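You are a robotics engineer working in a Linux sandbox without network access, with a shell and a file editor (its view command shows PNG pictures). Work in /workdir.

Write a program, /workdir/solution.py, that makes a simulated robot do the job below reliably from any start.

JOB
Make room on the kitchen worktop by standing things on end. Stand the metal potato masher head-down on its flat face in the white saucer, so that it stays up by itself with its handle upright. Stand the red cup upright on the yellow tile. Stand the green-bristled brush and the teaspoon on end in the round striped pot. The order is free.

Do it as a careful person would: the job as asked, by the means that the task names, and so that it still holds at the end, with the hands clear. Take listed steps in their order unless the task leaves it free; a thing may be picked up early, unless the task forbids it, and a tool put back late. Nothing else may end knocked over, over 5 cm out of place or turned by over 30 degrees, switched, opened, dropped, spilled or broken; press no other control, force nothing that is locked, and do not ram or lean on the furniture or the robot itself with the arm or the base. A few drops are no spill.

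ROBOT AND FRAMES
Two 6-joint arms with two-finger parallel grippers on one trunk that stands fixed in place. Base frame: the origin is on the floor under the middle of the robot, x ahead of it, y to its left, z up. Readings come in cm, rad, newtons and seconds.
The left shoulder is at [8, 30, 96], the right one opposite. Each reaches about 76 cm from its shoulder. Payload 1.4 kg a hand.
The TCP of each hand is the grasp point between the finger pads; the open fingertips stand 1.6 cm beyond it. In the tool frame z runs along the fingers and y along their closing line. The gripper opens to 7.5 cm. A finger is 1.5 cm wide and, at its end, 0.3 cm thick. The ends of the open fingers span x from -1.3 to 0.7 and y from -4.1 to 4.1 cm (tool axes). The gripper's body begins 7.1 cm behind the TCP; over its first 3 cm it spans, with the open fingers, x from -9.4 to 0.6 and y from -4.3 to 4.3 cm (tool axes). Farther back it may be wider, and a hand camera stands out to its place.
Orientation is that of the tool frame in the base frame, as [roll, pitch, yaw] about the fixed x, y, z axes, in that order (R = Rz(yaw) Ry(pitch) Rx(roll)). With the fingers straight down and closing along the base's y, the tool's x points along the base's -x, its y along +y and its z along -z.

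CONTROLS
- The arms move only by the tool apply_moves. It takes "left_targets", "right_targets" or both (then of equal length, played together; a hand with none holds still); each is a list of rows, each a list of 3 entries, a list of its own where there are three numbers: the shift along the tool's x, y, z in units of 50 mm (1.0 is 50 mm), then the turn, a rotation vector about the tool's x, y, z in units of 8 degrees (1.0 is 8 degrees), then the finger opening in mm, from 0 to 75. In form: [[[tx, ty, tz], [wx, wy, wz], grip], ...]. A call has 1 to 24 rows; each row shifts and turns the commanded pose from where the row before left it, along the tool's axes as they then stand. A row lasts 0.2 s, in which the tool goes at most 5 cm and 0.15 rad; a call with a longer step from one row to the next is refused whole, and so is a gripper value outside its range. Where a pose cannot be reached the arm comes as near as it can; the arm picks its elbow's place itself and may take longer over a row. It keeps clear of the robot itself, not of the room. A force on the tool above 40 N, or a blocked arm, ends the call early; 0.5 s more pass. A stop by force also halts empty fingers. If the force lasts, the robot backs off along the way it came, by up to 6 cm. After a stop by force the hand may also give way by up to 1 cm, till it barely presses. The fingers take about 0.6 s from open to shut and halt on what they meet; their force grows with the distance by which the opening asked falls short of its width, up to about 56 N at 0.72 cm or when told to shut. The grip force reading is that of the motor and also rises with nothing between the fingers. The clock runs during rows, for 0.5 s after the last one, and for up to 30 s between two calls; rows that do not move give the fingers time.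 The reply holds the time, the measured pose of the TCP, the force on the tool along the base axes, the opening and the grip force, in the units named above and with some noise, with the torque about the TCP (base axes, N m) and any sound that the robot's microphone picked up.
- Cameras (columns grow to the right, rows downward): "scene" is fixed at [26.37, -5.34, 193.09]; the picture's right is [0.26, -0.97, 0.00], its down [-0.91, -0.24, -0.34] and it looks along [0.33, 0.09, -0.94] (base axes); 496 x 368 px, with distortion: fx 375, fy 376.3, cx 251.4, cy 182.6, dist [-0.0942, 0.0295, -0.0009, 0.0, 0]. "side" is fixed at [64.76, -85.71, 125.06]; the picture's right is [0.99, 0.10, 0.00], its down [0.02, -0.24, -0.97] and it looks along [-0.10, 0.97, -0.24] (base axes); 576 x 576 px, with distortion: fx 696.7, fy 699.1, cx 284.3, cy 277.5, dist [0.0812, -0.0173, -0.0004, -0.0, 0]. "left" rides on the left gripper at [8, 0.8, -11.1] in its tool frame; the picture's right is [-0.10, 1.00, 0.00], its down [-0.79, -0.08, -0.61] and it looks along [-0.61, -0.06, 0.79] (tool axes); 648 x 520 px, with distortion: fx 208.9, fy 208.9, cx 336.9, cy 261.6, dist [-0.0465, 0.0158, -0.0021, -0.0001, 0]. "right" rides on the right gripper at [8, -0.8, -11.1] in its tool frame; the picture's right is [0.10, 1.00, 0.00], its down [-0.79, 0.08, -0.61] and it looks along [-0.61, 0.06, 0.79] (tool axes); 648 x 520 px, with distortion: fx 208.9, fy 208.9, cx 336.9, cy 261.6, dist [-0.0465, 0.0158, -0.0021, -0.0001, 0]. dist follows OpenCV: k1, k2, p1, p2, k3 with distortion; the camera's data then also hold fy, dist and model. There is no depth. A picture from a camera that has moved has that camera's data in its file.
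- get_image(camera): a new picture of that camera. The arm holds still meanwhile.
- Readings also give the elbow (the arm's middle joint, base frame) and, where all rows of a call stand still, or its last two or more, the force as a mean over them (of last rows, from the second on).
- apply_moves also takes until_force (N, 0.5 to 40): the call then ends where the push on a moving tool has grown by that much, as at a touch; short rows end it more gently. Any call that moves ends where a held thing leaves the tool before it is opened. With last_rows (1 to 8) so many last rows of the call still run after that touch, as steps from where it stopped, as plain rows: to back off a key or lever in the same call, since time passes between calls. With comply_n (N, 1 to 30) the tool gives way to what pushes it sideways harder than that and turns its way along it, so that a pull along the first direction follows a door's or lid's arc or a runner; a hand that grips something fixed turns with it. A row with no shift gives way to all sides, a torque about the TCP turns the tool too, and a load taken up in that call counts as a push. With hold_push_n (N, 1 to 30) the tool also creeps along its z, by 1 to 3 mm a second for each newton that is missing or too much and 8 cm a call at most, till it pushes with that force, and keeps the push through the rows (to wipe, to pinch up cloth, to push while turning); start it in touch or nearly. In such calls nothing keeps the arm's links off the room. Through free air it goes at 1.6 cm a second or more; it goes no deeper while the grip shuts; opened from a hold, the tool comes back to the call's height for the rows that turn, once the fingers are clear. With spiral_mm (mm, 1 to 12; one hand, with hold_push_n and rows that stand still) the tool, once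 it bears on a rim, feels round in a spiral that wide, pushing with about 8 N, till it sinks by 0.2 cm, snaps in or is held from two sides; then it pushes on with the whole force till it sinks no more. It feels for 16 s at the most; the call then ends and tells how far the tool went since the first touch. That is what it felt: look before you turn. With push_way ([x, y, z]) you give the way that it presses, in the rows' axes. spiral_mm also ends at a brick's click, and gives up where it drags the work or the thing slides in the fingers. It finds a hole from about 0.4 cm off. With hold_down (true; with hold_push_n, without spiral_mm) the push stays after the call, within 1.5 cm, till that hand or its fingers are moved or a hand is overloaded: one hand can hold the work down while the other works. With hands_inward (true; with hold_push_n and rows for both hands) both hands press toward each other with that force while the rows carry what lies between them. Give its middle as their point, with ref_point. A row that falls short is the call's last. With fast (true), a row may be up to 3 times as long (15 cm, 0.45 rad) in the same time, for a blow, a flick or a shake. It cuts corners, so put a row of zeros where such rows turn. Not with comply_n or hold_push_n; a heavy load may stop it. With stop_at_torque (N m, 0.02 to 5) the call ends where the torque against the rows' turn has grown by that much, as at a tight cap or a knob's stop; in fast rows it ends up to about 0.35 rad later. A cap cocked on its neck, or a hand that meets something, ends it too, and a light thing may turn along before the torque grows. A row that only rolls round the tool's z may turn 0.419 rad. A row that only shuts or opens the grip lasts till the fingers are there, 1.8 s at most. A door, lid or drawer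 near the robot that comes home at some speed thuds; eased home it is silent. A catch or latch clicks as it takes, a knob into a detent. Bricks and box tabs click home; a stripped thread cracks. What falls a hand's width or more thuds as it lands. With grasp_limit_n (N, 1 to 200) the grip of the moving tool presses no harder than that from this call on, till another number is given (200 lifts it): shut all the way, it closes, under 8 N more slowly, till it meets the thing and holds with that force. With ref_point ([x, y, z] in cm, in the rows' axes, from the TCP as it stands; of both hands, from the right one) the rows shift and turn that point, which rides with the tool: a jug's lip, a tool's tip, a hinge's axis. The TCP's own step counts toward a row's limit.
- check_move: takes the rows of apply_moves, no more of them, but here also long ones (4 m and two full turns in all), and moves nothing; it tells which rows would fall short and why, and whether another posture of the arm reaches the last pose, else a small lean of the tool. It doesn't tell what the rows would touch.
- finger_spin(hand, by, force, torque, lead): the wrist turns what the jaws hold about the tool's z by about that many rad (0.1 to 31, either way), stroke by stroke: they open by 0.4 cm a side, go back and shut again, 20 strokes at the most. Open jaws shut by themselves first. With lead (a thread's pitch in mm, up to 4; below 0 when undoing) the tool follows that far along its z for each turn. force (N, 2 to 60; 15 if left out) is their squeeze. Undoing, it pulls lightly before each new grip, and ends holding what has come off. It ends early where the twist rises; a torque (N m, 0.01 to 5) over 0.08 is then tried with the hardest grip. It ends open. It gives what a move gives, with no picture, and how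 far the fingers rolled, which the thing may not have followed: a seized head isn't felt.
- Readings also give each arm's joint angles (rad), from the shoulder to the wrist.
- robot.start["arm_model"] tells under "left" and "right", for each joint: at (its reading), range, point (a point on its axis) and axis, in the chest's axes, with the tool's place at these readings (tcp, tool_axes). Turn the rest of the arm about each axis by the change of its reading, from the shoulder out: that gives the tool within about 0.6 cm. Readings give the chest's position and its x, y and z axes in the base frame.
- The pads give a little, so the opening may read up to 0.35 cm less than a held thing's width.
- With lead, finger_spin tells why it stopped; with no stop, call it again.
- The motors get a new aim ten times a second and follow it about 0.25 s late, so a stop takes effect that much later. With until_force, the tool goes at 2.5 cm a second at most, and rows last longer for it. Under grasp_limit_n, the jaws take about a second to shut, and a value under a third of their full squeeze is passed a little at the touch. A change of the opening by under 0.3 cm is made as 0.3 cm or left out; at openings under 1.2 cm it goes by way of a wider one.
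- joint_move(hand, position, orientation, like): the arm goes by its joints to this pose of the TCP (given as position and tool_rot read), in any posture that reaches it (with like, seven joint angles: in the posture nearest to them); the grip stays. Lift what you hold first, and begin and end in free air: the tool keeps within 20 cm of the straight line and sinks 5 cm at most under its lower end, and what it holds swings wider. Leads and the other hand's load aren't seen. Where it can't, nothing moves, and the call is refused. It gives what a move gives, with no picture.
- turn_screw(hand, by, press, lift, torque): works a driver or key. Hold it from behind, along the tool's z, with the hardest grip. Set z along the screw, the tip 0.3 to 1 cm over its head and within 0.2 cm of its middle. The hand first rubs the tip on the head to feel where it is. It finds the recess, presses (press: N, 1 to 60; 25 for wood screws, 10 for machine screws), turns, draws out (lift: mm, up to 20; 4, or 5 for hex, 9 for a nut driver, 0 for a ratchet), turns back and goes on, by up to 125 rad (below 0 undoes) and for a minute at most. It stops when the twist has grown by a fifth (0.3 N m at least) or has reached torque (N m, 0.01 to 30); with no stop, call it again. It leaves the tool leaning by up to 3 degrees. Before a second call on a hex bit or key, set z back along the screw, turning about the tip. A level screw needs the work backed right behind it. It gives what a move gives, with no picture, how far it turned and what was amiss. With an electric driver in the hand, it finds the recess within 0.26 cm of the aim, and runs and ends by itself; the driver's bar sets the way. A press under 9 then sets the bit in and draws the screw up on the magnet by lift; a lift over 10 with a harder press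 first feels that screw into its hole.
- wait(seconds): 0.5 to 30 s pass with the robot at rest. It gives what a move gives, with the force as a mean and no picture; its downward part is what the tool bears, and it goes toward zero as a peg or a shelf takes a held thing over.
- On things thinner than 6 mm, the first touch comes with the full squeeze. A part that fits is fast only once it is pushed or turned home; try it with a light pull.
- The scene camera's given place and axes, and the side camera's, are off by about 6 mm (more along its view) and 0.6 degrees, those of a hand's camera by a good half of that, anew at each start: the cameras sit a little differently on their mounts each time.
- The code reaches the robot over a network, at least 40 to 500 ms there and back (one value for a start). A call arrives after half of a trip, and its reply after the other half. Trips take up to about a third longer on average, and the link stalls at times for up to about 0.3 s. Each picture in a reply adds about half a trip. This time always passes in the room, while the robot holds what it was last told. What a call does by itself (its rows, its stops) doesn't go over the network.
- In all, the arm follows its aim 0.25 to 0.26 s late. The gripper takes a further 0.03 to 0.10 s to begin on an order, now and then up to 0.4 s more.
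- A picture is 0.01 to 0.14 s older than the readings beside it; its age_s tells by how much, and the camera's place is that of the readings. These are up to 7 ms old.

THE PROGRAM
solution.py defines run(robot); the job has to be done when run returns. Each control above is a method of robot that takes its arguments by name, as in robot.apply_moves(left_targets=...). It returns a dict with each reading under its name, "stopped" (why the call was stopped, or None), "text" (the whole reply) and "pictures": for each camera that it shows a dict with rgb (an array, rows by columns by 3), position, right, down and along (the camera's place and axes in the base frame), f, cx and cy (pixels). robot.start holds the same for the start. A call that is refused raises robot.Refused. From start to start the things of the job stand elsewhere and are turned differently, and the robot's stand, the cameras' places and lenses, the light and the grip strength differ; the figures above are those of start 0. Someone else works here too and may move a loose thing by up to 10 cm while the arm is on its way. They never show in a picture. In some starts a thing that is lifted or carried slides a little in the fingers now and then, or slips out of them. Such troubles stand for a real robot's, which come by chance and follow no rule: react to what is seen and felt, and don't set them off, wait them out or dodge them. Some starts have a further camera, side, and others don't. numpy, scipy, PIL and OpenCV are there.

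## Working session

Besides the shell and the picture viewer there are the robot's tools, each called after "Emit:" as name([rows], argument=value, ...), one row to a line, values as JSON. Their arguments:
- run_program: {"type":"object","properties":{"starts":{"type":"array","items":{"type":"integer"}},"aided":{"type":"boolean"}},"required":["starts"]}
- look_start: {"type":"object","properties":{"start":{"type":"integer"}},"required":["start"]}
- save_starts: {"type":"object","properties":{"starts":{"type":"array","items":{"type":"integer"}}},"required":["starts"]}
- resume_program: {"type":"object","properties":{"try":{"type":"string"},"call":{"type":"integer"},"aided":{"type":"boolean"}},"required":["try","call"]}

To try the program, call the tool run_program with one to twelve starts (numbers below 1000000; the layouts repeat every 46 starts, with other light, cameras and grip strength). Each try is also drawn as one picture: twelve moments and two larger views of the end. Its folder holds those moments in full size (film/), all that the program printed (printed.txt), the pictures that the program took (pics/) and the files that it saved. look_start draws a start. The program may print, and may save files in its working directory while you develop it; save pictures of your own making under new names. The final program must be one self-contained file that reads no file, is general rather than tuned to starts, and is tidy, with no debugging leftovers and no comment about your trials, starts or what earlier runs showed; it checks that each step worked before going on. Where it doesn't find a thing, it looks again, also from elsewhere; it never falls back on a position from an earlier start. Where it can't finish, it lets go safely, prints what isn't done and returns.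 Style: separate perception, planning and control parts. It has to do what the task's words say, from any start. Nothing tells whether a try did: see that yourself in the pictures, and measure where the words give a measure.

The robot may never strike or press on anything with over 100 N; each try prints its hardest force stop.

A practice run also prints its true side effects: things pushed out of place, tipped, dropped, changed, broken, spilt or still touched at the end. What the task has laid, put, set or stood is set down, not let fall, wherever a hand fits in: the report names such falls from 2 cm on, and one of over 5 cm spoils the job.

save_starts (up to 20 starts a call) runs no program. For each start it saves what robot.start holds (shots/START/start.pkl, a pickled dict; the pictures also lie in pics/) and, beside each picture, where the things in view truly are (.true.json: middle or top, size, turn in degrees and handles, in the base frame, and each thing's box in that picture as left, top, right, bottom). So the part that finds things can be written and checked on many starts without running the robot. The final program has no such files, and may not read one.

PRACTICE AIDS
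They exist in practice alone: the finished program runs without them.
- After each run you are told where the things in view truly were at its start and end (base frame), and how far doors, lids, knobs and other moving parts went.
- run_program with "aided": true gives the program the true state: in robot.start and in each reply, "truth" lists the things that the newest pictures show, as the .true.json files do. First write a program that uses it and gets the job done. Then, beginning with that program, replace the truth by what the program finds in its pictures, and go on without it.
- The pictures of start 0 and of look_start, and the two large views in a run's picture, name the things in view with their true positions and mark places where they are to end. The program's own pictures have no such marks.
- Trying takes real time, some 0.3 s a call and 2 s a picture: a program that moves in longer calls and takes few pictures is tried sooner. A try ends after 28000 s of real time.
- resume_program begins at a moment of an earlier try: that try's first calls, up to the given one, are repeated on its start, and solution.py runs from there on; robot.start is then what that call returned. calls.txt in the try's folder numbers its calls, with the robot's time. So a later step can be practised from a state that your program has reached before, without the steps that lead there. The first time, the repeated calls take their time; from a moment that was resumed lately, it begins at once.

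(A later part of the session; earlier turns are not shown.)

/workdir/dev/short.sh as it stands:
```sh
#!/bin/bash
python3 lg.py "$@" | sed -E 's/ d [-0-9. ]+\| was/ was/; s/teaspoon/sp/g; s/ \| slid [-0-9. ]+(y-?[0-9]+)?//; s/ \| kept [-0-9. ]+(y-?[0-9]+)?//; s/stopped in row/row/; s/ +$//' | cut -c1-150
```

```bash
cd /workdir/dev; export OMP_NUM_THREADS=1 OPENBLAS_NUM_THREADS=1; L=$(ls ../runs | grep -E '^0(1[23689]|20)'); (python3 cast.py nnn $(echo "$L" | head -21) > a.txt 2>&1 & python3 cast.py nnn $(echo "$L" | tail -n +22) > b.txt 2>&1; wait); cat a.txt b.txt | wc -l; cat a.txt b.txt | grep -E 'ERR|LOST|NONE|Error'; cat a.txt b.txt | awk '{for(i=3;i<NF;i+=2) if(!($i in m)||$(i+1)<m[$i]) m[$i]=$(i+1)} END{for(k in m) printf "%s %s  ",k,m[k]; print ""}'; bash short.sh 020_start313 c 0 200; bash short.sh 020_start319 cg 180 330
```

```text
43
281 nnn  hob 0.48 pot 0.44 ERR5.3 sau 0.38 til 0.49 mas 0.35 cup 0.34 bru 0.37 tea 0.20
til 0.42  hob 0.39  mas 0.26  0.34 bru  bru 0.27  0.35 cup  pot 0.37  ERR5.3 sau  0.37 tea  cup 0.23  sau 0.33  0.38 til  tea 0.17  0.49 mas  
80 PLAN masher left cost 1.7 berth tcp 0.0 0.0 15.5 z -0.87 0.50 0.00
96 GRIPPED masher w0.43 err 0.3 0.2 0.1 y150
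113 pic16 right masher->66.0 17.7 110.5 y4 trivet->55.7 -11.0 91.6 y-95
116 pic17 right masher->69.4 18.1 110.8 y4
122 pic20 right masher->70.1 18.1 106.9 y4
130 pic22 left masher->70.3 18.0 105.0 y4
130 LEAN 0.4 -1.1 foot 70.1 18.4 91.2
130 RELEASE masher at 70.7 18.1 92.2
134 PLAN cup right cost 0.7 berth tcp -0.1 -0.1 4.0 z 0.50 0.29 -0.82
154 GRIPPED cup w6.24 err -0.1 0.1 -0.2 y1
161 pic30 right ee cup->57.9 -9.9 98.4 y-3
167 RELEASE cup at 56.5 -9.5 92.3
171 pic32 right ee cup->58.3 -9.5 95.2 y-3
171 PLAN sp left cost 3.9 berth tcp -4.9 0.0 1.6 z 0.17 -0.00 -0.98
194 GRIPPED sp w0.79 err -0.2 -0.1 0.2 y0
185 pic35 left aspoon->45.7 15.8 91.7 y-35
185 SETBACK ('the sp is not where it was',)
195 PLAN sp left cost 5.8 berth tcp -5.9 0.2 1.5 z 0.30 -0.17 -0.94
210 GRIPPED sp w0.12 err -1.7 -2.2 1.0 y-32
230 pic42 right aspoon->44.9 -1.4 112.4 y179
233 pic43 right aspoon->48.0 -2.6 111.2 y-178
233 grasp sp err 0.0 0.2 0.0 y-5 q 1.70 0.21 was 1.0 0.8 1.3 y-19 sc -5.6 13.5 tilt 13/85
233 SETBACK ('the sp or its place has shifted',)
240 pic46 right aspoon->45.5 -1.4 113.7 y178
242 pic47 right aspoon->48.9 -2.3 112.3 y179
242 grasp sp err -0.1 0.1 -0.1 y24 q 1.70 0.17 was -0.0 0.2 -0.0 y-10 sc 3.1 9.9 tilt 5/89
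246 pic50 right aspoon->49.1 -2.2 106.5 y149
246 grasp sp err 0.2 0.1 0.2 y22 q 1.25 0.20 was -0.2 -0.0 0.1 y16 sc 2.0 9.5 tilt 8/92
251 SINK 0.1
251 RELEASE sp at 49.0 -1.4 98.8
255 pic52 left aspoon->49.4 -1.2 98.2 y-153
255 PLAN brush left cost 7.2 layby tcp -4.3 -0.2 1.3 z -0.66 0.24 -0.71
276 GRIPPED brush w1.58 err -1.6 0.8 0.4 y-18
286 pic58 right  brush->52.3 21.7 97.9 y-130
289 pic59 right  brush->53.9 24.0 95.0 y-130
289 grasp brush err 0.1 0.5 0.1 y-0 q 1.00 0.37 was -0.6 -0.5 0.1 y1 sc 10.2 20.0 tilt 88/1
294 RELEASE brush at 53.5 23.4 91.1
298 pic62 left  brush->53.5 22.9 91.6 y-128
298 PLAN brush left cost 2.5 berth tcp 2.6 0.0 1.5 z -0.42 0.00 -0.91
320 GRIPPED brush w3.47 err -0.4 -0.0 0.4 y-0
```

```bash
cd /workdir/dev; export OMP_NUM_THREADS=1 OPENBLAS_NUM_THREADS=1; bash short.sh 016_start281 csf 0 330 | grep -E 'pot' | head -8
```

```text
78 pic12 right ed pot->53.3 -1.8 96.9 y-90
82 search pot err -5.3 0.2 0.0 q 2.95 0.44
88 follow pot err -4.1 0.5 0.0 q 0.88 0.02
92 search pot err 0.3 0.2 0.0 q 0.34 0.30
116 search pot err 0.4 0.2 0.0 q 0.57 0.33
125 search pot err 0.3 0.1 0.0 q 0.58 0.33
130 search pot err 0.3 0.2 0.0 q 0.57 0.34
134 search pot err 0.3 0.2 0.0 q 0.58 0.32
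```

Emit:
run_program(starts=[318,1078,1091,1005,1066,1061,1074,1036], aided=true)

```text
start 318: the program ran to its end; ended at 360 s after 219 calls; force stops 0; side effects: none; picture: runs/026_start318/film.png
truly, at the start (base frame, cm): potato masher middle [62.0, 2.2, 104.5], turned 0.0 degrees; dishwasher tablet saucer middle [75.0, 23.0, 91.8], turned -90.0 degrees; coffee cup middle [65.0, -18.1, 94.0], turned 80.0 degrees; tile trivet middle [61.0, -5.0, 91.6], turned -90.0 degrees; pastry brush middle [47.5, 23.2, 91.6], turned 2.0 degrees; striped pot middle [47.8, -1.6, 96.9], turned -90.0 degrees; teaspoon middle [45.8, 12.6, 91.7], turned -42.0 degrees; dishwasher start button middle [38.0, -20.1, 77.1], slid to -0.0 (shut 0.0, open 0.2); oven temperature dial middle [34.5, 47.1, 80.6], turned to 0.0 degrees (shut 0.0, open 260.0); dishwasher power button middle [38.0, 13.9, 77.1], slid to -0.0 (shut 0.0, open 0.2); hob front left knob middle [50.3, 39.6, 93.0], turned to 0.0 degrees (shut 0.0, open 160.0); dishwasher program dial middle [37.1, 7.9, 77.7], turned to 0.0 degrees (shut 0.0, open 240.0); hob back left knob middle [62.3, 39.6, 93.0], turned to 0.0 degrees (shut 0.0, open 160.0); hob back right knob middle [74.3, 39.6, 93.0], turned to 0.0 degrees (shut 0.0, open 160.0)
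truly, at the end (base frame, cm): potato masher middle [74.9, 23.1, 105.0], turned -4.0 degrees; dishwasher tablet saucer middle [75.0, 23.0, 91.8], turned -90.0 degrees; coffee cup middle [60.3, -2.6, 95.2], turned 112.0 degrees; tile trivet middle [60.8, -5.4, 91.6], turned -92.0 degrees; pastry brush middle [49.3, -3.0, 101.3], turned -30.0 degrees; striped pot middle [47.7, -1.5, 96.9], turned -91.0 degrees; teaspoon middle [48.0, 0.3, 98.3], turned -100.0 degrees; hob front left knob middle [50.3, 39.6, 93.0], turned to 0.0 degrees (shut 0.0, open 160.0); oven temperature dial middle [34.5, 47.1, 80.6], turned to 0.0 degrees (shut 0.0, open 260.0); kettle lid middle [17.2, -80.2, 112.5], turned to -0.0 degrees (shut 0.0, open 82.0); kettle middle [18.7, -77.8, 102.4], turned 60.0 degrees; hob back left knob middle [62.3, 39.6, 93.0], turned to 0.0 degrees (shut 0.0, open 160.0); kettle switch middle [28.2, -80.6, 94.8], turned to 0.0 degrees (shut 0.0, open 14.0); kettle base middle [17.1, -80.6, 92.1], turned 60.0 degrees
truly, parts that move: dishwasher start button slides from 0 (shut) to 2 (open) mm: -0 at the start, -0 to -0 on the way, -0 at the end; oven temperature dial turns from 0 (shut) to 260 (open) degrees: 0 at the start, 0 to 0 on the way, 0 at the end; dishwasher power button slides from 0 (shut) to 2 (open) mm: -0 at the start, -0 to -0 on the way, -0 at the end; hob front left knob turns from 0 (shut) to 160 (open) degrees: 0 at the start, 0 to 0 on the way, 0 at the end; dishwasher program dial turns from 0 (shut) to 240 (open) degrees: 0 at the start, 0 to 0 on the way, 0 at the end; hob back left knob turns from 0 (shut) to 160 (open) degrees: 0 at the start, 0 to 0 on the way, 0 at the end; hob back right knob turns from 0 (shut) to 160 (open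) degrees: 0 at the start, 0 to 0 on the way, 0 at the end; kettle lid turns from 0 (shut) to 82 (open) degrees: -0 at the start, -0 to -0 on the way, -0 at the end
All four things stand in their places.
cpu 27 MB 295 wall 638

start 1078: the program ran to its end; ended at 319 s after 195 calls; force stops 0; side effects: none; picture: runs/026_start1078/film.png
truly, at the start (base frame, cm): potato masher middle [57.0, -2.8, 104.5], turned 0.0 degrees; dishwasher tablet saucer middle [70.0, 18.0, 91.8], turned -90.0 degrees; coffee cup middle [55.9, -29.7, 94.0], turned 112.0 degrees; tile trivet middle [58.6, -12.8, 91.6], turned -116.0 degrees; pastry brush middle [52.5, 15.2, 91.6], turned -62.0 degrees; striped pot middle [42.8, -6.6, 96.9], turned -90.0 degrees; teaspoon middle [34.2, 21.2, 91.7], turned 81.0 degrees; hob front left knob middle [45.3, 34.6, 93.0], turned to 0.0 degrees (shut 0.0, open 160.0); oven temperature dial middle [29.5, 42.1, 80.6], turned to 0.0 degrees (shut 0.0, open 260.0); hob back left knob middle [57.3, 34.6, 93.0], turned to 0.0 degrees (shut 0.0, open 160.0); dishwasher power button middle [33.0, 8.9, 77.1], slid to -0.0 (shut 0.0, open 0.2); dishwasher start button middle [33.0, -25.1, 77.1], slid to -0.0 (shut 0.0, open 0.2); dishwasher program dial middle [32.1, 2.9, 77.7], turned to 0.0 degrees (shut 0.0, open 240.0); kettle middle [13.7, -82.8, 102.4], turned 60.0 degrees; kettle switch middle [23.2, -85.6, 94.8], turned to 0.0 degrees (shut 0.0, open 14.0); hob back right knob middle [69.3, 34.6, 93.0], turned to 0.0 degrees (shut 0.0, open 160.0)
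truly, at the end (base frame, cm): potato masher middle [69.9, 18.2, 105.0], turned 4.0 degrees; dishwasher tablet saucer middle [70.0, 18.0, 91.8], turned -90.0 degrees; coffee cup middle [57.5, -12.3, 95.2], turned 170.0 degrees; tile trivet middle [58.6, -12.8, 91.6], turned -116.0 degrees; pastry brush middle [42.1, -7.1, 101.7], turned -4.0 degrees; striped pot middle [42.8, -6.6, 96.9], turned -90.0 degrees; teaspoon middle [44.6, -6.3, 98.3], turned 177.0 degrees; hob front left knob middle [45.3, 34.6, 93.0], turned to 0.0 degrees (shut 0.0, open 160.0); oven temperature dial middle [29.5, 42.1, 80.6], turned to 0.0 degrees (shut 0.0, open 260.0); hob back left knob middle [57.3, 34.6, 93.0], turned to 0.0 degrees (shut 0.0, open 160.0); kettle lid middle [12.2, -85.2, 112.5], turned to -0.0 degrees (shut 0.0, open 82.0); kettle middle [13.7, -82.8, 102.4], turned 60.0 degrees; kettle switch middle [23.2, -85.6, 94.8], turned to 0.0 degrees (shut 0.0, open 14.0)
truly, parts that move: hob front left knob turns from 0 (shut) to 160 (open) degrees: 0 at the start, 0 to 0 on the way, 0 at the end; oven temperature dial turns from 0 (shut) to 260 (open) degrees: 0 at the start, 0 to 0 on the way, 0 at the end; hob back left knob turns from 0 (shut) to 160 (open) degrees: 0 at the start, 0 to 0 on the way, 0 at the end; dishwasher power button slides from 0 (shut) to 2 (open) mm: -0 at the start, -0 to -0 on the way, -0 at the end; dishwasher start button slides from 0 (shut) to 2 (open) mm: -0 at the start, -0 to -0 on the way, -0 at the end; dishwasher program dial turns from 0 (shut) to 240 (open) degrees: 0 at the start, 0 to 0 on the way, 0 at the end; kettle switch turns from 0 (shut) to 14 (open) degrees: 0 at the start, 0 to 0 on the way, 0 at the end; hob back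 right knob turns from 0 (shut) to 160 (open) degrees: 0 at the start, 0 to 0 on the way, 0 at the end
All four things stand in their places.
cpu 22 MB 287 wall 530

start 1091: the program ran to its end; ended at 422 s after 217 calls; force stops 0; side effects: none; picture: runs/026_start1091/film.png
truly, at the start (base frame, cm): potato masher middle [62.0, 2.2, 104.5], turned 0.0 degrees; dishwasher tablet saucer middle [75.0, 23.0, 91.8], turned -90.0 degrees; coffee cup middle [43.6, -20.7, 94.0], turned -179.0 degrees; tile trivet middle [66.6, -11.1, 91.6], turned 12.0 degrees; pastry brush middle [48.7, 27.1, 91.6], turned -169.0 degrees; striped pot middle [47.8, -1.6, 96.9], turned -90.0 degrees; teaspoon middle [45.4, 16.3, 91.7], turned 17.0 degrees; dishwasher start button middle [38.0, -20.1, 77.1], slid to -0.0 (shut 0.0, open 0.2); oven temperature dial middle [34.5, 47.1, 80.6], turned to 0.0 degrees (shut 0.0, open 260.0); dishwasher power button middle [38.0, 13.9, 77.1], slid to -0.0 (shut 0.0, open 0.2); hob front left knob middle [50.3, 39.6, 93.0], turned to 0.0 degrees (shut 0.0, open 160.0); dishwasher program dial middle [37.1, 7.9, 77.7], turned to 0.0 degrees (shut 0.0, open 240.0); hob back left knob middle [62.3, 39.6, 93.0], turned to 0.0 degrees (shut 0.0, open 160.0); hob back right knob middle [74.3, 39.6, 93.0], turned to 0.0 degrees (shut 0.0, open 160.0)
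truly, at the end (base frame, cm): potato masher middle [74.9, 22.6, 105.0], turned -4.0 degrees; dishwasher tablet saucer middle [75.0, 23.0, 91.8], turned -90.0 degrees; coffee cup middle [65.8, -11.3, 95.2], turned -175.0 degrees; tile trivet middle [66.7, -11.1, 91.6], turned 13.0 degrees; pastry brush middle [48.5, 0.6, 101.4], turned 102.0 degrees; striped pot middle [47.8, -1.6, 96.9], turned -90.0 degrees; teaspoon middle [46.7, -2.7, 98.1], turned -1.0 degrees; hob front left knob middle [50.3, 39.6, 93.0], turned to 0.0 degrees (shut 0.0, open 160.0); oven temperature dial middle [34.5, 47.1, 80.6], turned to 0.0 degrees (shut 0.0, open 260.0); kettle middle [18.7, -77.8, 102.4], turned 60.0 degrees; kettle lid middle [17.2, -80.2, 112.5], turned to -0.0 degrees (shut 0.0, open 82.0); hob back left knob middle [62.3, 39.6, 93.0], turned to 0.0 degrees (shut 0.0, open 160.0); kettle switch middle [28.2, -80.6, 94.8], turned to 0.0 degrees (shut 0.0, open 14.0); kettle base middle [17.1, -80.6, 92.1], turned 60.0 degrees
truly, parts that move: dishwasher start button slides from 0 (shut) to 2 (open) mm: -0 at the start, -0 to -0 on the way, -0 at the end; oven temperature dial turns from 0 (shut) to 260 (open) degrees: 0 at the start, 0 to 0 on the way, 0 at the end; dishwasher power button slides from 0 (shut) to 2 (open) mm: -0 at the start, -0 to -0 on the way, -0 at the end; hob front left knob turns from 0 (shut) to 160 (open) degrees: 0 at the start, 0 to 0 on the way, 0 at the end; dishwasher program dial turns from 0 (shut) to 240 (open) degrees: 0 at the start, 0 to 0 on the way, 0 at the end; hob back left knob turns from 0 (shut) to 160 (open) degrees: 0 at the start, 0 to 0 on the way, 0 at the end; hob back right knob turns from 0 (shut) to 160 (open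) degrees: 0 at the start, 0 to 0 on the way, 0 at the end; kettle lid turns from 0 (shut) to 82 (open) degrees: -0 at the start, -0 to -0 on the way, -0 at the end
Setback: the right arm was stopped: stopped in row 9 (right hand): the held thing left the tool; the commanded pose is now the measured one.
All four things stand in their places.
cpu 23 MB 289 wall 706

start 1005: the program ran to its end; ended at 396 s after 188 calls; force stops 0; side effects: none; picture: runs/026_start1005/film.png
truly, at the start (base frame, cm): potato masher middle [62.0, 2.2, 104.5], turned 0.0 degrees; dishwasher tablet saucer middle [75.0, 23.0, 91.8], turned -90.0 degrees; coffee cup middle [41.2, -25.3, 94.0], turned -176.0 degrees; tile trivet middle [67.2, -11.4, 91.6], turned 114.0 degrees; pastry brush middle [56.3, 22.1, 91.6], turned -154.0 degrees; striped pot middle [47.8, -1.6, 96.9], turned -90.0 degrees; teaspoon middle [40.3, 22.8, 91.7], turned -113.0 degrees; oven temperature dial middle [34.5, 47.1, 80.6], turned to 0.0 degrees (shut 0.0, open 260.0); dishwasher power button middle [38.0, 13.9, 77.1], slid to -0.0 (shut 0.0, open 0.2); hob front left knob middle [50.3, 39.6, 93.0], turned to 0.0 degrees (shut 0.0, open 160.0); dishwasher start button middle [38.0, -20.1, 77.1], slid to -0.0 (shut 0.0, open 0.2); dishwasher program dial middle [37.1, 7.9, 77.7], turned to 0.0 degrees (shut 0.0, open 240.0); hob back left knob middle [62.3, 39.6, 93.0], turned to 0.0 degrees (shut 0.0, open 160.0); kettle middle [18.7, -77.8, 102.4], turned 60.0 degrees; kettle base middle [17.1, -80.6, 92.1], turned 60.0 degrees; hob back right knob middle [74.3, 39.6, 93.0], turned to 0.0 degrees (shut 0.0, open 160.0)
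truly, at the end (base frame, cm): potato masher middle [75.0, 22.9, 105.0], turned -4.0 degrees; dishwasher tablet saucer middle [75.0, 23.0, 91.8], turned -90.0 degrees; coffee cup middle [66.2, -13.0, 95.2], turned -134.0 degrees; tile trivet middle [67.2, -11.4, 91.6], turned 114.0 degrees; pastry brush middle [46.0, 0.2, 101.6], turned 134.0 degrees; striped pot middle [47.8, -1.6, 96.9], turned -90.0 degrees; teaspoon middle [47.9, -3.4, 98.3], turned 81.0 degrees; hob front left knob middle [50.3, 39.6, 93.0], turned to 0.0 degrees (shut 0.0, open 160.0); oven temperature dial middle [34.5, 47.1, 80.6], turned to 0.0 degrees (shut 0.0, open 260.0); kettle lid middle [17.2, -80.2, 112.5], turned to -0.0 degrees (shut 0.0, open 82.0); kettle middle [18.7, -77.8, 102.4], turned 60.0 degrees; kettle switch middle [28.2, -80.6, 94.8], turned to 0.0 degrees (shut 0.0, open 14.0); hob back left knob middle [62.3, 39.6, 93.0], turned to 0.0 degrees (shut 0.0, open 160.0); kettle base middle [17.1, -80.6, 92.1], turned 60.0 degrees
truly, parts that move: oven temperature dial turns from 0 (shut) to 260 (open) degrees: 0 at the start, 0 to 0 on the way, 0 at the end; dishwasher power button slides from 0 (shut) to 2 (open) mm: -0 at the start, -0 to -0 on the way, -0 at the end; hob front left knob turns from 0 (shut) to 160 (open) degrees: 0 at the start, 0 to 0 on the way, 0 at the end; dishwasher start button slides from 0 (shut) to 2 (open) mm: -0 at the start, -0 to -0 on the way, -0 at the end; dishwasher program dial turns from 0 (shut) to 240 (open) degrees: 0 at the start, 0 to 0 on the way, 0 at the end; hob back left knob turns from 0 (shut) to 160 (open) degrees: 0 at the start, 0 to 0 on the way, 0 at the end; hob back right knob turns from 0 (shut) to 160 (open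) degrees: 0 at the start, 0 to 0 on the way, 0 at the end; kettle lid turns from 0 (shut) to 82 (open) degrees: -0 at the start, -0 to -0 on the way, -0 at the end
All four things stand in their places.
cpu 21 MB 284 wall 659

start 1066: the program ran to its end; ended at 325 s after 187 calls; force stops 0; side effects: none; picture: runs/026_start1066/film.png
truly, at the start (base frame, cm): potato masher middle [62.0, 2.2, 104.5], turned 0.0 degrees; dishwasher tablet saucer middle [75.0, 23.0, 91.8], turned -90.0 degrees; coffee cup middle [52.7, -23.4, 94.0], turned 87.0 degrees; tile trivet middle [65.6, -12.3, 91.6], turned 30.0 degrees; pastry brush middle [53.5, 19.9, 91.6], turned 102.0 degrees; striped pot middle [47.8, -1.6, 96.9], turned -90.0 degrees; teaspoon middle [38.8, 23.1, 91.7], turned -102.0 degrees; dishwasher start button middle [38.0, -20.1, 77.1], slid to -0.0 (shut 0.0, open 0.2); oven temperature dial middle [34.5, 47.1, 80.6], turned to 0.0 degrees (shut 0.0, open 260.0); dishwasher power button middle [38.0, 13.9, 77.1], slid to -0.0 (shut 0.0, open 0.2); hob front left knob middle [50.3, 39.6, 93.0], turned to 0.0 degrees (shut 0.0, open 160.0); dishwasher program dial middle [37.1, 7.9, 77.7], turned to 0.0 degrees (shut 0.0, open 240.0); hob back left knob middle [62.3, 39.6, 93.0], turned to 0.0 degrees (shut 0.0, open 160.0)
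truly, at the end (base frame, cm): potato masher middle [75.3, 23.0, 105.0], turned -4.0 degrees; dishwasher tablet saucer middle [75.0, 23.0, 91.8], turned -90.0 degrees; coffee cup middle [66.4, -10.1, 95.2], turned 71.0 degrees; tile trivet middle [65.6, -12.3, 91.6], turned 30.0 degrees; pastry brush middle [46.7, 0.0, 101.6], turned 101.0 degrees; striped pot middle [47.8, -1.6, 96.9], turned -90.0 degrees; teaspoon middle [49.6, -1.9, 98.3], turned 149.0 degrees; hob front left knob middle [50.3, 39.6, 93.0], turned to 0.0 degrees (shut 0.0, open 160.0); oven temperature dial middle [34.5, 47.1, 80.6], turned to 0.0 degrees (shut 0.0, open 260.0); kettle lid middle [17.2, -80.2, 112.5], turned to -0.0 degrees (shut 0.0, open 82.0); kettle middle [18.7, -77.8, 102.4], turned 60.0 degrees; kettle switch middle [28.2, -80.6, 94.8], turned to 0.0 degrees (shut 0.0, open 14.0); hob back left knob middle [62.3, 39.6, 93.0], turned to 0.0 degrees (shut 0.0, open 160.0); kettle base middle [17.1, -80.6, 92.1], turned 60.0 degrees
truly, parts that move: dishwasher start button slides from 0 (shut) to 2 (open) mm: -0 at the start, -0 to -0 on the way, -0 at the end; oven temperature dial turns from 0 (shut) to 260 (open) degrees: 0 at the start, 0 to 0 on the way, 0 at the end; dishwasher power button slides from 0 (shut) to 2 (open) mm: -0 at the start, -0 to -0 on the way, -0 at the end; hob front left knob turns from 0 (shut) to 160 (open) degrees: 0 at the start, 0 to 0 on the way, 0 at the end; dishwasher program dial turns from 0 (shut) to 240 (open) degrees: 0 at the start, 0 to 0 on the way, 0 at the end; hob back left knob turns from 0 (shut) to 160 (open) degrees: 0 at the start, 0 to 0 on the way, 0 at the end; kettle lid turns from 0 (shut) to 82 (open) degrees: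 -0 at the start, -0 to -0 on the way, -0 at the end; kettle switch turns from 0 (shut) to 14 (open) degrees: 0 at the start, 0 to 0 on the way, 0 at the end
All four things stand in their places.
cpu 22 MB 284 wall 542

start 1061: the program ran to its end; ended at 409 s after 213 calls; force stops 0; side effects: none; picture: runs/026_start1061/film.png
truly, at the start (base frame, cm): potato masher middle [62.0, 2.2, 104.5], turned 0.0 degrees; dishwasher tablet saucer middle [75.0, 23.0, 91.8], turned -90.0 degrees; coffee cup middle [56.1, -23.5, 94.0], turned -77.0 degrees; tile trivet middle [70.1, -15.4, 91.6], turned -102.0 degrees; pastry brush middle [47.7, 28.9, 91.6], turned -8.0 degrees; striped pot middle [47.8, -1.6, 96.9], turned -90.0 degrees; teaspoon middle [46.7, 15.5, 91.7], turned -116.0 degrees; dishwasher start button middle [38.0, -20.1, 77.1], slid to -0.0 (shut 0.0, open 0.2); oven temperature dial middle [34.5, 47.1, 80.6], turned to 0.0 degrees (shut 0.0, open 260.0); dishwasher power button middle [38.0, 13.9, 77.1], slid to -0.0 (shut 0.0, open 0.2); hob front left knob middle [50.3, 39.6, 93.0], turned to 0.0 degrees (shut 0.0, open 160.0); dishwasher program dial middle [37.1, 7.9, 77.7], turned to 0.0 degrees (shut 0.0, open 240.0); hob back left knob middle [62.3, 39.6, 93.0], turned to 0.0 degrees (shut 0.0, open 160.0); hob back right knob middle [74.3, 39.6, 93.0], turned to 0.0 degrees (shut 0.0, open 160.0)
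truly, at the end (base frame, cm): potato masher middle [75.1, 22.8, 105.0], turned -4.0 degrees; dishwasher tablet saucer middle [75.0, 23.0, 91.8], turned -90.0 degrees; coffee cup middle [69.6, -16.9, 95.2], turned -129.0 degrees; tile trivet middle [70.1, -15.4, 91.6], turned -102.0 degrees; pastry brush middle [49.0, -2.6, 100.8], turned -37.0 degrees; striped pot middle [47.8, -1.6, 96.9], turned -90.0 degrees; teaspoon middle [49.7, -0.9, 98.3], turned -176.0 degrees; hob front left knob middle [50.3, 39.6, 93.0], turned to 0.0 degrees (shut 0.0, open 160.0); oven temperature dial middle [34.5, 47.1, 80.6], turned to 0.0 degrees (shut 0.0, open 260.0); kettle lid middle [17.2, -80.2, 112.5], turned to -0.0 degrees (shut 0.0, open 82.0); kettle middle [18.7, -77.8, 102.4], turned 60.0 degrees; hob back left knob middle [62.3, 39.6, 93.0], turned to 0.0 degrees (shut 0.0, open 160.0); kettle switch middle [28.2, -80.6, 94.8], turned to 0.0 degrees (shut 0.0, open 14.0); kettle base middle [17.1, -80.6, 92.1], turned 60.0 degrees
truly, parts that move: dishwasher start button slides from 0 (shut) to 2 (open) mm: -0 at the start, -0 to -0 on the way, -0 at the end; oven temperature dial turns from 0 (shut) to 260 (open) degrees: 0 at the start, 0 to 0 on the way, 0 at the end; dishwasher power button slides from 0 (shut) to 2 (open) mm: -0 at the start, -0 to -0 on the way, -0 at the end; hob front left knob turns from 0 (shut) to 160 (open) degrees: 0 at the start, 0 to 0 on the way, 0 at the end; dishwasher program dial turns from 0 (shut) to 240 (open) degrees: 0 at the start, 0 to 0 on the way, 0 at the end; hob back left knob turns from 0 (shut) to 160 (open) degrees: 0 at the start, 0 to 0 on the way, 0 at the end; hob back right knob turns from 0 (shut) to 160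 (open) degrees: 0 at the start, 0 to 0 on the way, 0 at the end; kettle lid turns from 0 (shut) to 82 (open) degrees: -0 at the start, -0 to -0 on the way, -0 at the end
Setback: the left arm was stopped: stopped in row 3 (left hand): the held thing left the tool; the commanded pose is now the measured one.
All four things stand in their places.
cpu 23 MB 282 wall 679

start 1074: the program ran to its end; ended at 362 s after 201 calls; force stops 0; side effects: none; picture: runs/026_start1074/film.png
truly, at the start (base frame, cm): potato masher middle [57.0, -2.8, 104.5], turned 0.0 degrees; dishwasher tablet saucer middle [70.0, 18.0, 91.8], turned -90.0 degrees; coffee cup middle [52.4, -21.2, 94.0], turned 3.0 degrees; tile trivet middle [67.3, -5.0, 91.6], turned 95.0 degrees; pastry brush middle [54.7, 16.4, 91.6], turned -111.0 degrees; striped pot middle [42.8, -6.6, 96.9], turned -90.0 degrees; teaspoon middle [42.0, 19.7, 91.7], turned 69.0 degrees; hob front left knob middle [45.3, 34.6, 93.0], turned to 0.0 degrees (shut 0.0, open 160.0); oven temperature dial middle [29.5, 42.1, 80.6], turned to 0.0 degrees (shut 0.0, open 260.0); hob back left knob middle [57.3, 34.6, 93.0], turned to 0.0 degrees (shut 0.0, open 160.0); dishwasher power button middle [33.0, 8.9, 77.1], slid to -0.0 (shut 0.0, open 0.2); dishwasher start button middle [33.0, -25.1, 77.1], slid to -0.0 (shut 0.0, open 0.2); dishwasher program dial middle [32.1, 2.9, 77.7], turned to 0.0 degrees (shut 0.0, open 240.0); kettle middle [13.7, -82.8, 102.4], turned 60.0 degrees; hob back right knob middle [69.3, 34.6, 93.0], turned to 0.0 degrees (shut 0.0, open 160.0); kettle switch middle [23.2, -85.6, 94.8], turned to 0.0 degrees (shut 0.0, open 14.0)
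truly, at the end (base frame, cm): potato masher middle [69.5, 17.9, 105.0], turned 4.0 degrees; dishwasher tablet saucer middle [70.0, 18.0, 91.8], turned -90.0 degrees; coffee cup middle [69.1, -3.5, 95.2], turned 27.0 degrees; tile trivet middle [67.3, -5.0, 91.6], turned 95.0 degrees; pastry brush middle [42.7, -5.5, 101.7], turned -91.0 degrees; striped pot middle [42.8, -6.6, 96.9], turned -90.0 degrees; teaspoon middle [43.4, -8.4, 98.3], turned 98.0 degrees; hob front left knob middle [45.3, 34.6, 93.0], turned to 0.0 degrees (shut 0.0, open 160.0); oven temperature dial middle [29.5, 42.1, 80.6], turned to 0.0 degrees (shut 0.0, open 260.0); hob back left knob middle [57.3, 34.6, 93.0], turned to 0.0 degrees (shut 0.0, open 160.0); kettle middle [13.7, -82.8, 102.4], turned 60.0 degrees; kettle lid middle [12.2, -85.2, 112.5], turned to -0.0 degrees (shut 0.0, open 82.0); kettle switch middle [23.2, -85.6, 94.8], turned to 0.0 degrees (shut 0.0, open 14.0); hob back right knob middle [69.3, 34.6, 93.0], turned to 0.0 degrees (shut 0.0, open 160.0)
truly, parts that move: hob front left knob turns from 0 (shut) to 160 (open) degrees: 0 at the start, 0 to 0 on the way, 0 at the end; oven temperature dial turns from 0 (shut) to 260 (open) degrees: 0 at the start, 0 to 0 on the way, 0 at the end; hob back left knob turns from 0 (shut) to 160 (open) degrees: 0 at the start, 0 to 0 on the way, 0 at the end; dishwasher power button slides from 0 (shut) to 2 (open) mm: -0 at the start, -0 to -0 on the way, -0 at the end; dishwasher start button slides from 0 (shut) to 2 (open) mm: -0 at the start, -0 to -0 on the way, -0 at the end; dishwasher program dial turns from 0 (shut) to 240 (open) degrees: 0 at the start, 0 to 0 on the way, 0 at the end; hob back right knob turns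 from 0 (shut) to 160 (open) degrees: 0 at the start, 0 to 0 on the way, 0 at the end; kettle switch turns from 0 (shut) to 14 (open) degrees: 0 at the start, 0 to 0 on the way, 0 at the end
Setback: the cup is not where it was.
All four things stand in their places.
cpu 23 MB 286 wall 587

start 1036: the program ran to its end; ended at 335 s after 195 calls; force stops 0; side effects: none; picture: runs/026_start1036/film.png
truly, at the start (base frame, cm): potato masher middle [62.0, 7.2, 104.5], turned 0.0 degrees; dishwasher tablet saucer middle [75.0, 28.0, 91.8], turned -90.0 degrees; coffee cup middle [51.6, -20.2, 94.0], turned -131.0 degrees; tile trivet middle [66.0, -7.3, 91.6], turned -71.0 degrees; pastry brush middle [56.6, 22.0, 91.6], turned 131.0 degrees; striped pot middle [47.8, 3.4, 96.9], turned -90.0 degrees; teaspoon middle [38.3, 21.1, 91.7], turned -90.0 degrees; dishwasher power button middle [38.0, 18.9, 77.1], slid to -0.0 (shut 0.0, open 0.2); dishwasher start button middle [38.0, -15.1, 77.1], slid to -0.0 (shut 0.0, open 0.2); dishwasher program dial middle [37.1, 12.9, 77.7], turned to 0.0 degrees (shut 0.0, open 240.0); oven temperature dial middle [34.5, 52.1, 80.6], turned to 0.0 degrees (shut 0.0, open 260.0); hob front left knob middle [50.3, 44.6, 93.0], turned to 0.0 degrees (shut 0.0, open 160.0); hob back left knob middle [62.3, 44.6, 93.0], turned to 0.0 degrees (shut 0.0, open 160.0)
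truly, at the end (base frame, cm): potato masher middle [75.0, 27.8, 105.0], turned -4.0 degrees; dishwasher tablet saucer middle [75.0, 28.0, 91.8], turned -90.0 degrees; coffee cup middle [65.9, -8.6, 95.2], turned -129.0 degrees; tile trivet middle [66.0, -7.3, 91.6], turned -71.0 degrees; pastry brush middle [46.4, 2.0, 101.6], turned -95.0 degrees; striped pot middle [47.8, 3.4, 96.9], turned -90.0 degrees; teaspoon middle [49.6, 3.0, 98.3], turned 145.0 degrees; hob front left knob middle [50.3, 44.6, 93.0], turned to 0.0 degrees (shut 0.0, open 160.0); kettle lid middle [17.2, -75.2, 112.5], turned to -0.0 degrees (shut 0.0, open 82.0); kettle middle [18.7, -72.8, 102.4], turned 60.0 degrees; oven temperature dial middle [34.5, 52.1, 80.6], turned to 0.0 degrees (shut 0.0, open 260.0); kettle switch middle [28.2, -75.6, 94.8], turned to 0.0 degrees (shut 0.0, open 14.0); kettle base middle [17.1, -75.6, 92.1], turned 60.0 degrees; hob back left knob middle [62.3, 44.6, 93.0], turned to 0.0 degrees (shut 0.0, open 160.0)
truly, parts that move: dishwasher power button slides from 0 (shut) to 2 (open) mm: -0 at the start, -0 to -0 on the way, -0 at the end; dishwasher start button slides from 0 (shut) to 2 (open) mm: -0 at the start, -0 to -0 on the way, -0 at the end; dishwasher program dial turns from 0 (shut) to 240 (open) degrees: 0 at the start, 0 to 0 on the way, 0 at the end; oven temperature dial turns from 0 (shut) to 260 (open) degrees: 0 at the start, 0 to 0 on the way, 0 at the end; hob front left knob turns from 0 (shut) to 160 (open) degrees: 0 at the start, 0 to 0 on the way, 0 at the end; hob back left knob turns from 0 (shut) to 160 (open) degrees: 0 at the start, 0 to 0 on the way, 0 at the end; kettle switch turns from 0 (shut) to 14 (open) degrees: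 0 at the start, 0 to 0 on the way, 0 at the end; kettle lid turns from 0 (shut) to 82 (open) degrees: -0 at the start, -0 to -0 on the way, -0 at the end
All four things stand in their places.
cpu 22 MB 285 wall 583
```

```bash
cd /workdir && ls && cat dev/build.sh && wc -l src/*.py && grep -n "note(" src/*.py
```

```text
dev
pics
runs
shots
solution.py
src
src_009
src_011
src_012
src_014
src_018
start0
view
#!/bin/bash
cd /workdir; cat src/p*.py > dev/sol.py; cat dev/sol.py dev/logger.py $1 > solution.py; python3 -m pyflakes solution.py 2>/dev/null; python3 -c "import ast;ast.parse(open('solution.py').read())"
    27 src/p0_header.py
   196 src/p1_geometry.py
   254 src/p2_shapes.py
   135 src/p3_views.py
   190 src/p4_calib.py
   204 src/p5_fit.py
   369 src/p6_world.py
   486 src/p7_plan.py
   350 src/p8_control.py
   162 src/p9_job.py
  2373 total
src/p6_world.py:132:            note("mosaic", pivots[np.argsort(-scores)[:3]], np.sort(scores)[::-1][:3])
src/p6_world.py:151:        note("search", thing.name, pose, seen, support)
src/p6_world.py:176:        note("follow", thing.name, pose, seen, support)
src/p6_world.py:184:            note("follow", thing.name, thing.pose, 0, 0)
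src/p6_world.py:279:        note("grasp", thing.name, tool @ best, seen, support, unscrew(best @ inverse(thing.grasp)),
src/p6_world.py:328:        note("picture", camera, view, reply.get("truth"))
src/p6_world.py:341:        note("fingers", hand, pose, *fit.quality(pose))
src/p8_control.py:42:        note("move", hand, poses[-1], rows[-1][2], reply)
src/p8_control.py:201:            note("gripped", thing.name, hand, self.motion.width[hand], self.eyes.tool(hand), inverse(hold.seated))
src/p8_control.py:312:            note("sink", self.eyes.tool(hand)[2, 3] - below[2, 3])
src/p8_control.py:329:            note("lean", lean, pose.copy())
src/p8_control.py:346:        note("release", thing.name, thing.pose)
src/p9_job.py:70:        note("plan", thing.name, plan.hand, plan.hold, plan.place.base is not None)
src/p9_job.py:140:            note("setback", str(setback))
```

```bash
cd /workdir && cat dev/logger.py && cat src/p0*.py && cat src/p9*.py
```

```text
# ---- dev only
import pickle as _pk, time as _tm, traceback as _tb, resource as _rs, os as _os
_F=[open('log0.pkl','wb')]; _T0=_tm.time(); _CAP=750
class _Cap(BaseException): pass
def note(kind,*a):
    if kind=='picture':
        c,v,t=a; a=(c,dict(given=v.given,pose=v.pose,joints=v.joints,focal=v.focal,centre=v.centre,dist=v.dist,wood=v.wood,hidden=np.packbits(v.hidden),jpg=cv2.imencode('.png',v.rgb,[cv2.IMWRITE_PNG_COMPRESSION,1])[1]),t)
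    if kind=='move': a=a[:3]+({**{k:x for k,x in a[3].items() if k!='pictures'},'wall':_tm.time()-_T0},)
    if kind=='plan': a=a[:2]+(vars(a[2]),)+a[3:]
    if _F[-1].tell()>35e6: _F.append(open(f'log{len(_F)}.pkl','wb'))
    _pk.dump((kind,_tm.process_time(),a),_F[-1]); _F[-1].flush()
    if kind=='move' and (a[3]['time']>_CAP or _os.path.exists('/workdir/STOP')): raise _Cap
def run(robot):
    cv2.setNumThreads(1)
    j=Job(robot); C=j.eyes.calibration; adj=C.adjust
    def adjust(t):
        adj(t); note('cal',C.errors,[v.pose for v in C.views],len(C.matches),C.mounts)
    C.adjust=adjust
    try: j.run()
    except _Cap: print('CAP')
    finally: print('cpu',round(_tm.process_time()),'MB',_rs.getrusage(0).ru_maxrss//1024,'wall',round(_tm.time()-_T0))
"""Stand a masher in a saucer, a cup on a tile, and a brush and a teaspoon in a pot.

Lengths are in cm and angles in rad. A pose is a 4 x 4 matrix in the base frame;
most functions take whole arrays of poses at once.
"""
import collections
import contextlib
import copy
import itertools
from dataclasses import dataclass, field, replace

import cv2
import numpy as np
from scipy import ndimage, sparse
from scipy.spatial.distance import cdist
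from scipy.spatial.transform import Rotation

HANDS = ("left", "right")
WORKTOP = 91.0
X, Y, UP = np.eye(3)
DEG = np.pi / 180


class Setback(Exception):
    """A step did not work out; the job looks again and decides anew."""


# ======================================================================
# The job
# ======================================================================

class Job:
    """Surveys the worktop, then stands each thing in its place until all are seen there."""

    ROUNDS, ATTEMPTS, SEARCHES = 2, 14, 8
    # For each look of the survey: the middle of a patch of worktop, and the way to the camera.
    SURVEY = (((60, 15), (-1, 1, 1)), ((45, 15), (-0.3, 0, 1)), ((65, -5), (-1, 0, 0.5)),
              ((50, 0), (-1, -0.5, 1)), ((75, 10), (-1, 0, 0.3)))

    def __init__(self, robot):
        self.motion = Motion(robot)
        self.eyes = Eyes(robot, self.motion)
        self.world = self.eyes.world
        self.handler = Handler(self.motion, self.eyes)
        self.planner = Planner(self.eyes, self.handler.rests)
        self.things = [self.world.masher, self.world.cup, self.world.spoon, self.world.brush]
        self.visited = {hand: [] for hand in HANDS}
        self.attempts, self.searches = collections.Counter(), collections.Counter()
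        self.random = np.random.default_rng(0)

    def view_from(self, hand, centre, radius, direction):
        """Take a hand to a new viewpoint on a patch of the worktop."""
        patch = np.r_[ring(radius, WORKTOP, 8)[0], ring(radius / 3, WORKTOP, 3)[0]] + [*centre, 0]
        if self.handler.watch(hand, patch, direction, self.world.screens(), unlike=self.visited[hand]):
            self.visited[hand].append(self.motion.joints[hand])

    def survey(self):
        """Calibrate and find the things, from pictures taken all around."""
        for hand in HANDS:
            self.handler.unfold(hand)
        self.eyes.picture("scene")
        for hand, arm in self.motion.arms.items():
            mirror = np.array([1, arm.side, 1])
            self.eyes.picture(hand)
            for centre, direction in self.SURVEY:
                self.view_from(hand, centre * mirror[:2], 12, direction * mirror)
                self.eyes.picture(hand)
            self.handler.clear_away(hand)
        self.eyes.calibrate()

    def seek(self, thing):
        """Look for a lost thing from more and more places, mostly about where it was."""
        self.visited = {hand: [] for hand in HANDS}
        while thing.lost:
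            self.searches[thing] += 1
            if self.searches[thing] > self.SEARCHES:
                raise Setback(f"the {thing.name} is not to be found")
            centre, radius = self.random.uniform((45, -25), (70, 25)), 12
            if thing.pose is not None and self.searches[thing] % 3:
                centre, radius = thing.pose[:2, 3], 8
            free = [hand for hand in HANDS if not any(held.hand == hand for held in self.things)]
            hand = free[int(centre[1] + self.random.normal(0, 10) < 0) % len(free)]
            self.view_from(hand, centre, radius, UP + self.random.normal(size=3) / 3)
            self.eyes.look([hand], thing)
            self.handler.rest(hand)
            if thing.lost:
                self.eyes.look(["scene"], thing)
        self.searches[thing] = 0

    def take(self, thing):
        """Pick a thing up; gives the place that the grip was chosen for."""
        plans = self.planner.plans(thing, may_detour=self.attempts[thing] < self.ATTEMPTS - 3)
        if not plans:
            self.attempts[thing] += 2
            raise Setback(f"no way to take the {thing.name}")
        plan = plans[0]
        note("plan", thing.name, plan.hand, plan.hold, plan.place.base is not None)
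        self.handler.pick(plan.hand, thing, plan.hold)
        return plan.place

    def put(self, thing, *places):
        """Set a held thing down at the first of the places that it can get to."""
        for place in places:
            down = self.handler.placement(thing, place)
            if down is not None:
                return self.handler.put(thing, place, down)
        raise Setback(f"the {thing.name} can't be set down as it sits in the hand")

    def move(self, thing):
        """Take a thing to its berth, or to a layby from which it can get there."""
        goal = berth(self.world, thing)
        for needed in (self.world.hob, goal.base, thing):
            self.seek(needed)
        if self.world.in_place(thing):
            return
        place = goal if thing.hand else self.take(thing)
        hand = thing.hand
        self.put(thing, place, self.planner.anywhere(thing))
        self.eyes.look([hand, opposite(hand), "scene"], thing, goal.base)

    def recover(self):
        """After a setback: see to a hand that has lost its load, clear the view and look anew."""
        for thing in self.things:
            if thing.hand and not self.motion.holds_something(thing.hand):
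                hand = thing.hand
                with contextlib.suppress(Setback):
                    self.handler.let_go(thing)
                if not thing.stowed:
                    thing.lose()
                self.eyes.look([hand, "scene"], thing)
        if not any(thing.hand for thing in self.things):
            self.park()

    def park(self):
        for hand in HANDS:
            self.handler.clear_away(hand)
        self.eyes.look(["scene"])

    def give_up(self, thing):
        """Get rid of a held thing safely."""
        for _ in range(3):
            if thing.hand:
                try:
                    self.put(thing, self.planner.anywhere(thing))
                except Setback:
                    self.recover()
        if thing.hand:
            tool = self.eyes.tool(thing.hand)
            height = thing.foot(tool @ thing.grasp)[2] - WORKTOP
            with contextlib.suppress(Setback):
                self.handler.glide(thing.hand, shift(-height * UP) @ tool)
            with contextlib.suppress(Setback):
                self.handler.let_go(thing)

    def due(self):
        """The things that are still to be moved, a held one first."""
        things = [thing for thing in self.things if not self.world.in_place(thing)
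                  and self.attempts[thing] < self.ATTEMPTS and self.searches[thing] <= self.SEARCHES]
        return sorted(things, key=lambda thing: not thing.hand)

    def attempt(self, thing):
        self.attempts[thing] += 1
        try:
            self.move(thing)
        except Setback as setback:
            print(f"Setback: {setback}.")
            note("setback", str(setback))
            self.recover()
        if thing not in self.due():
            self.give_up(thing)
        if not self.due():
            self.park()

    def run(self):
        """What can't be done in the first round may be possible once the rest is out of the way."""
        self.survey()
        for _ in range(self.ROUNDS):
            self.attempts.clear()
            self.searches.clear()
            while self.due():
                self.attempt(self.due()[0])
        undone = [thing.name for thing in self.things if not self.world.in_place(thing)]
        print("Not done: " + ", ".join(undone) if undone else "All four things stand in their places.")


def run(robot):
    Job(robot).run()
```

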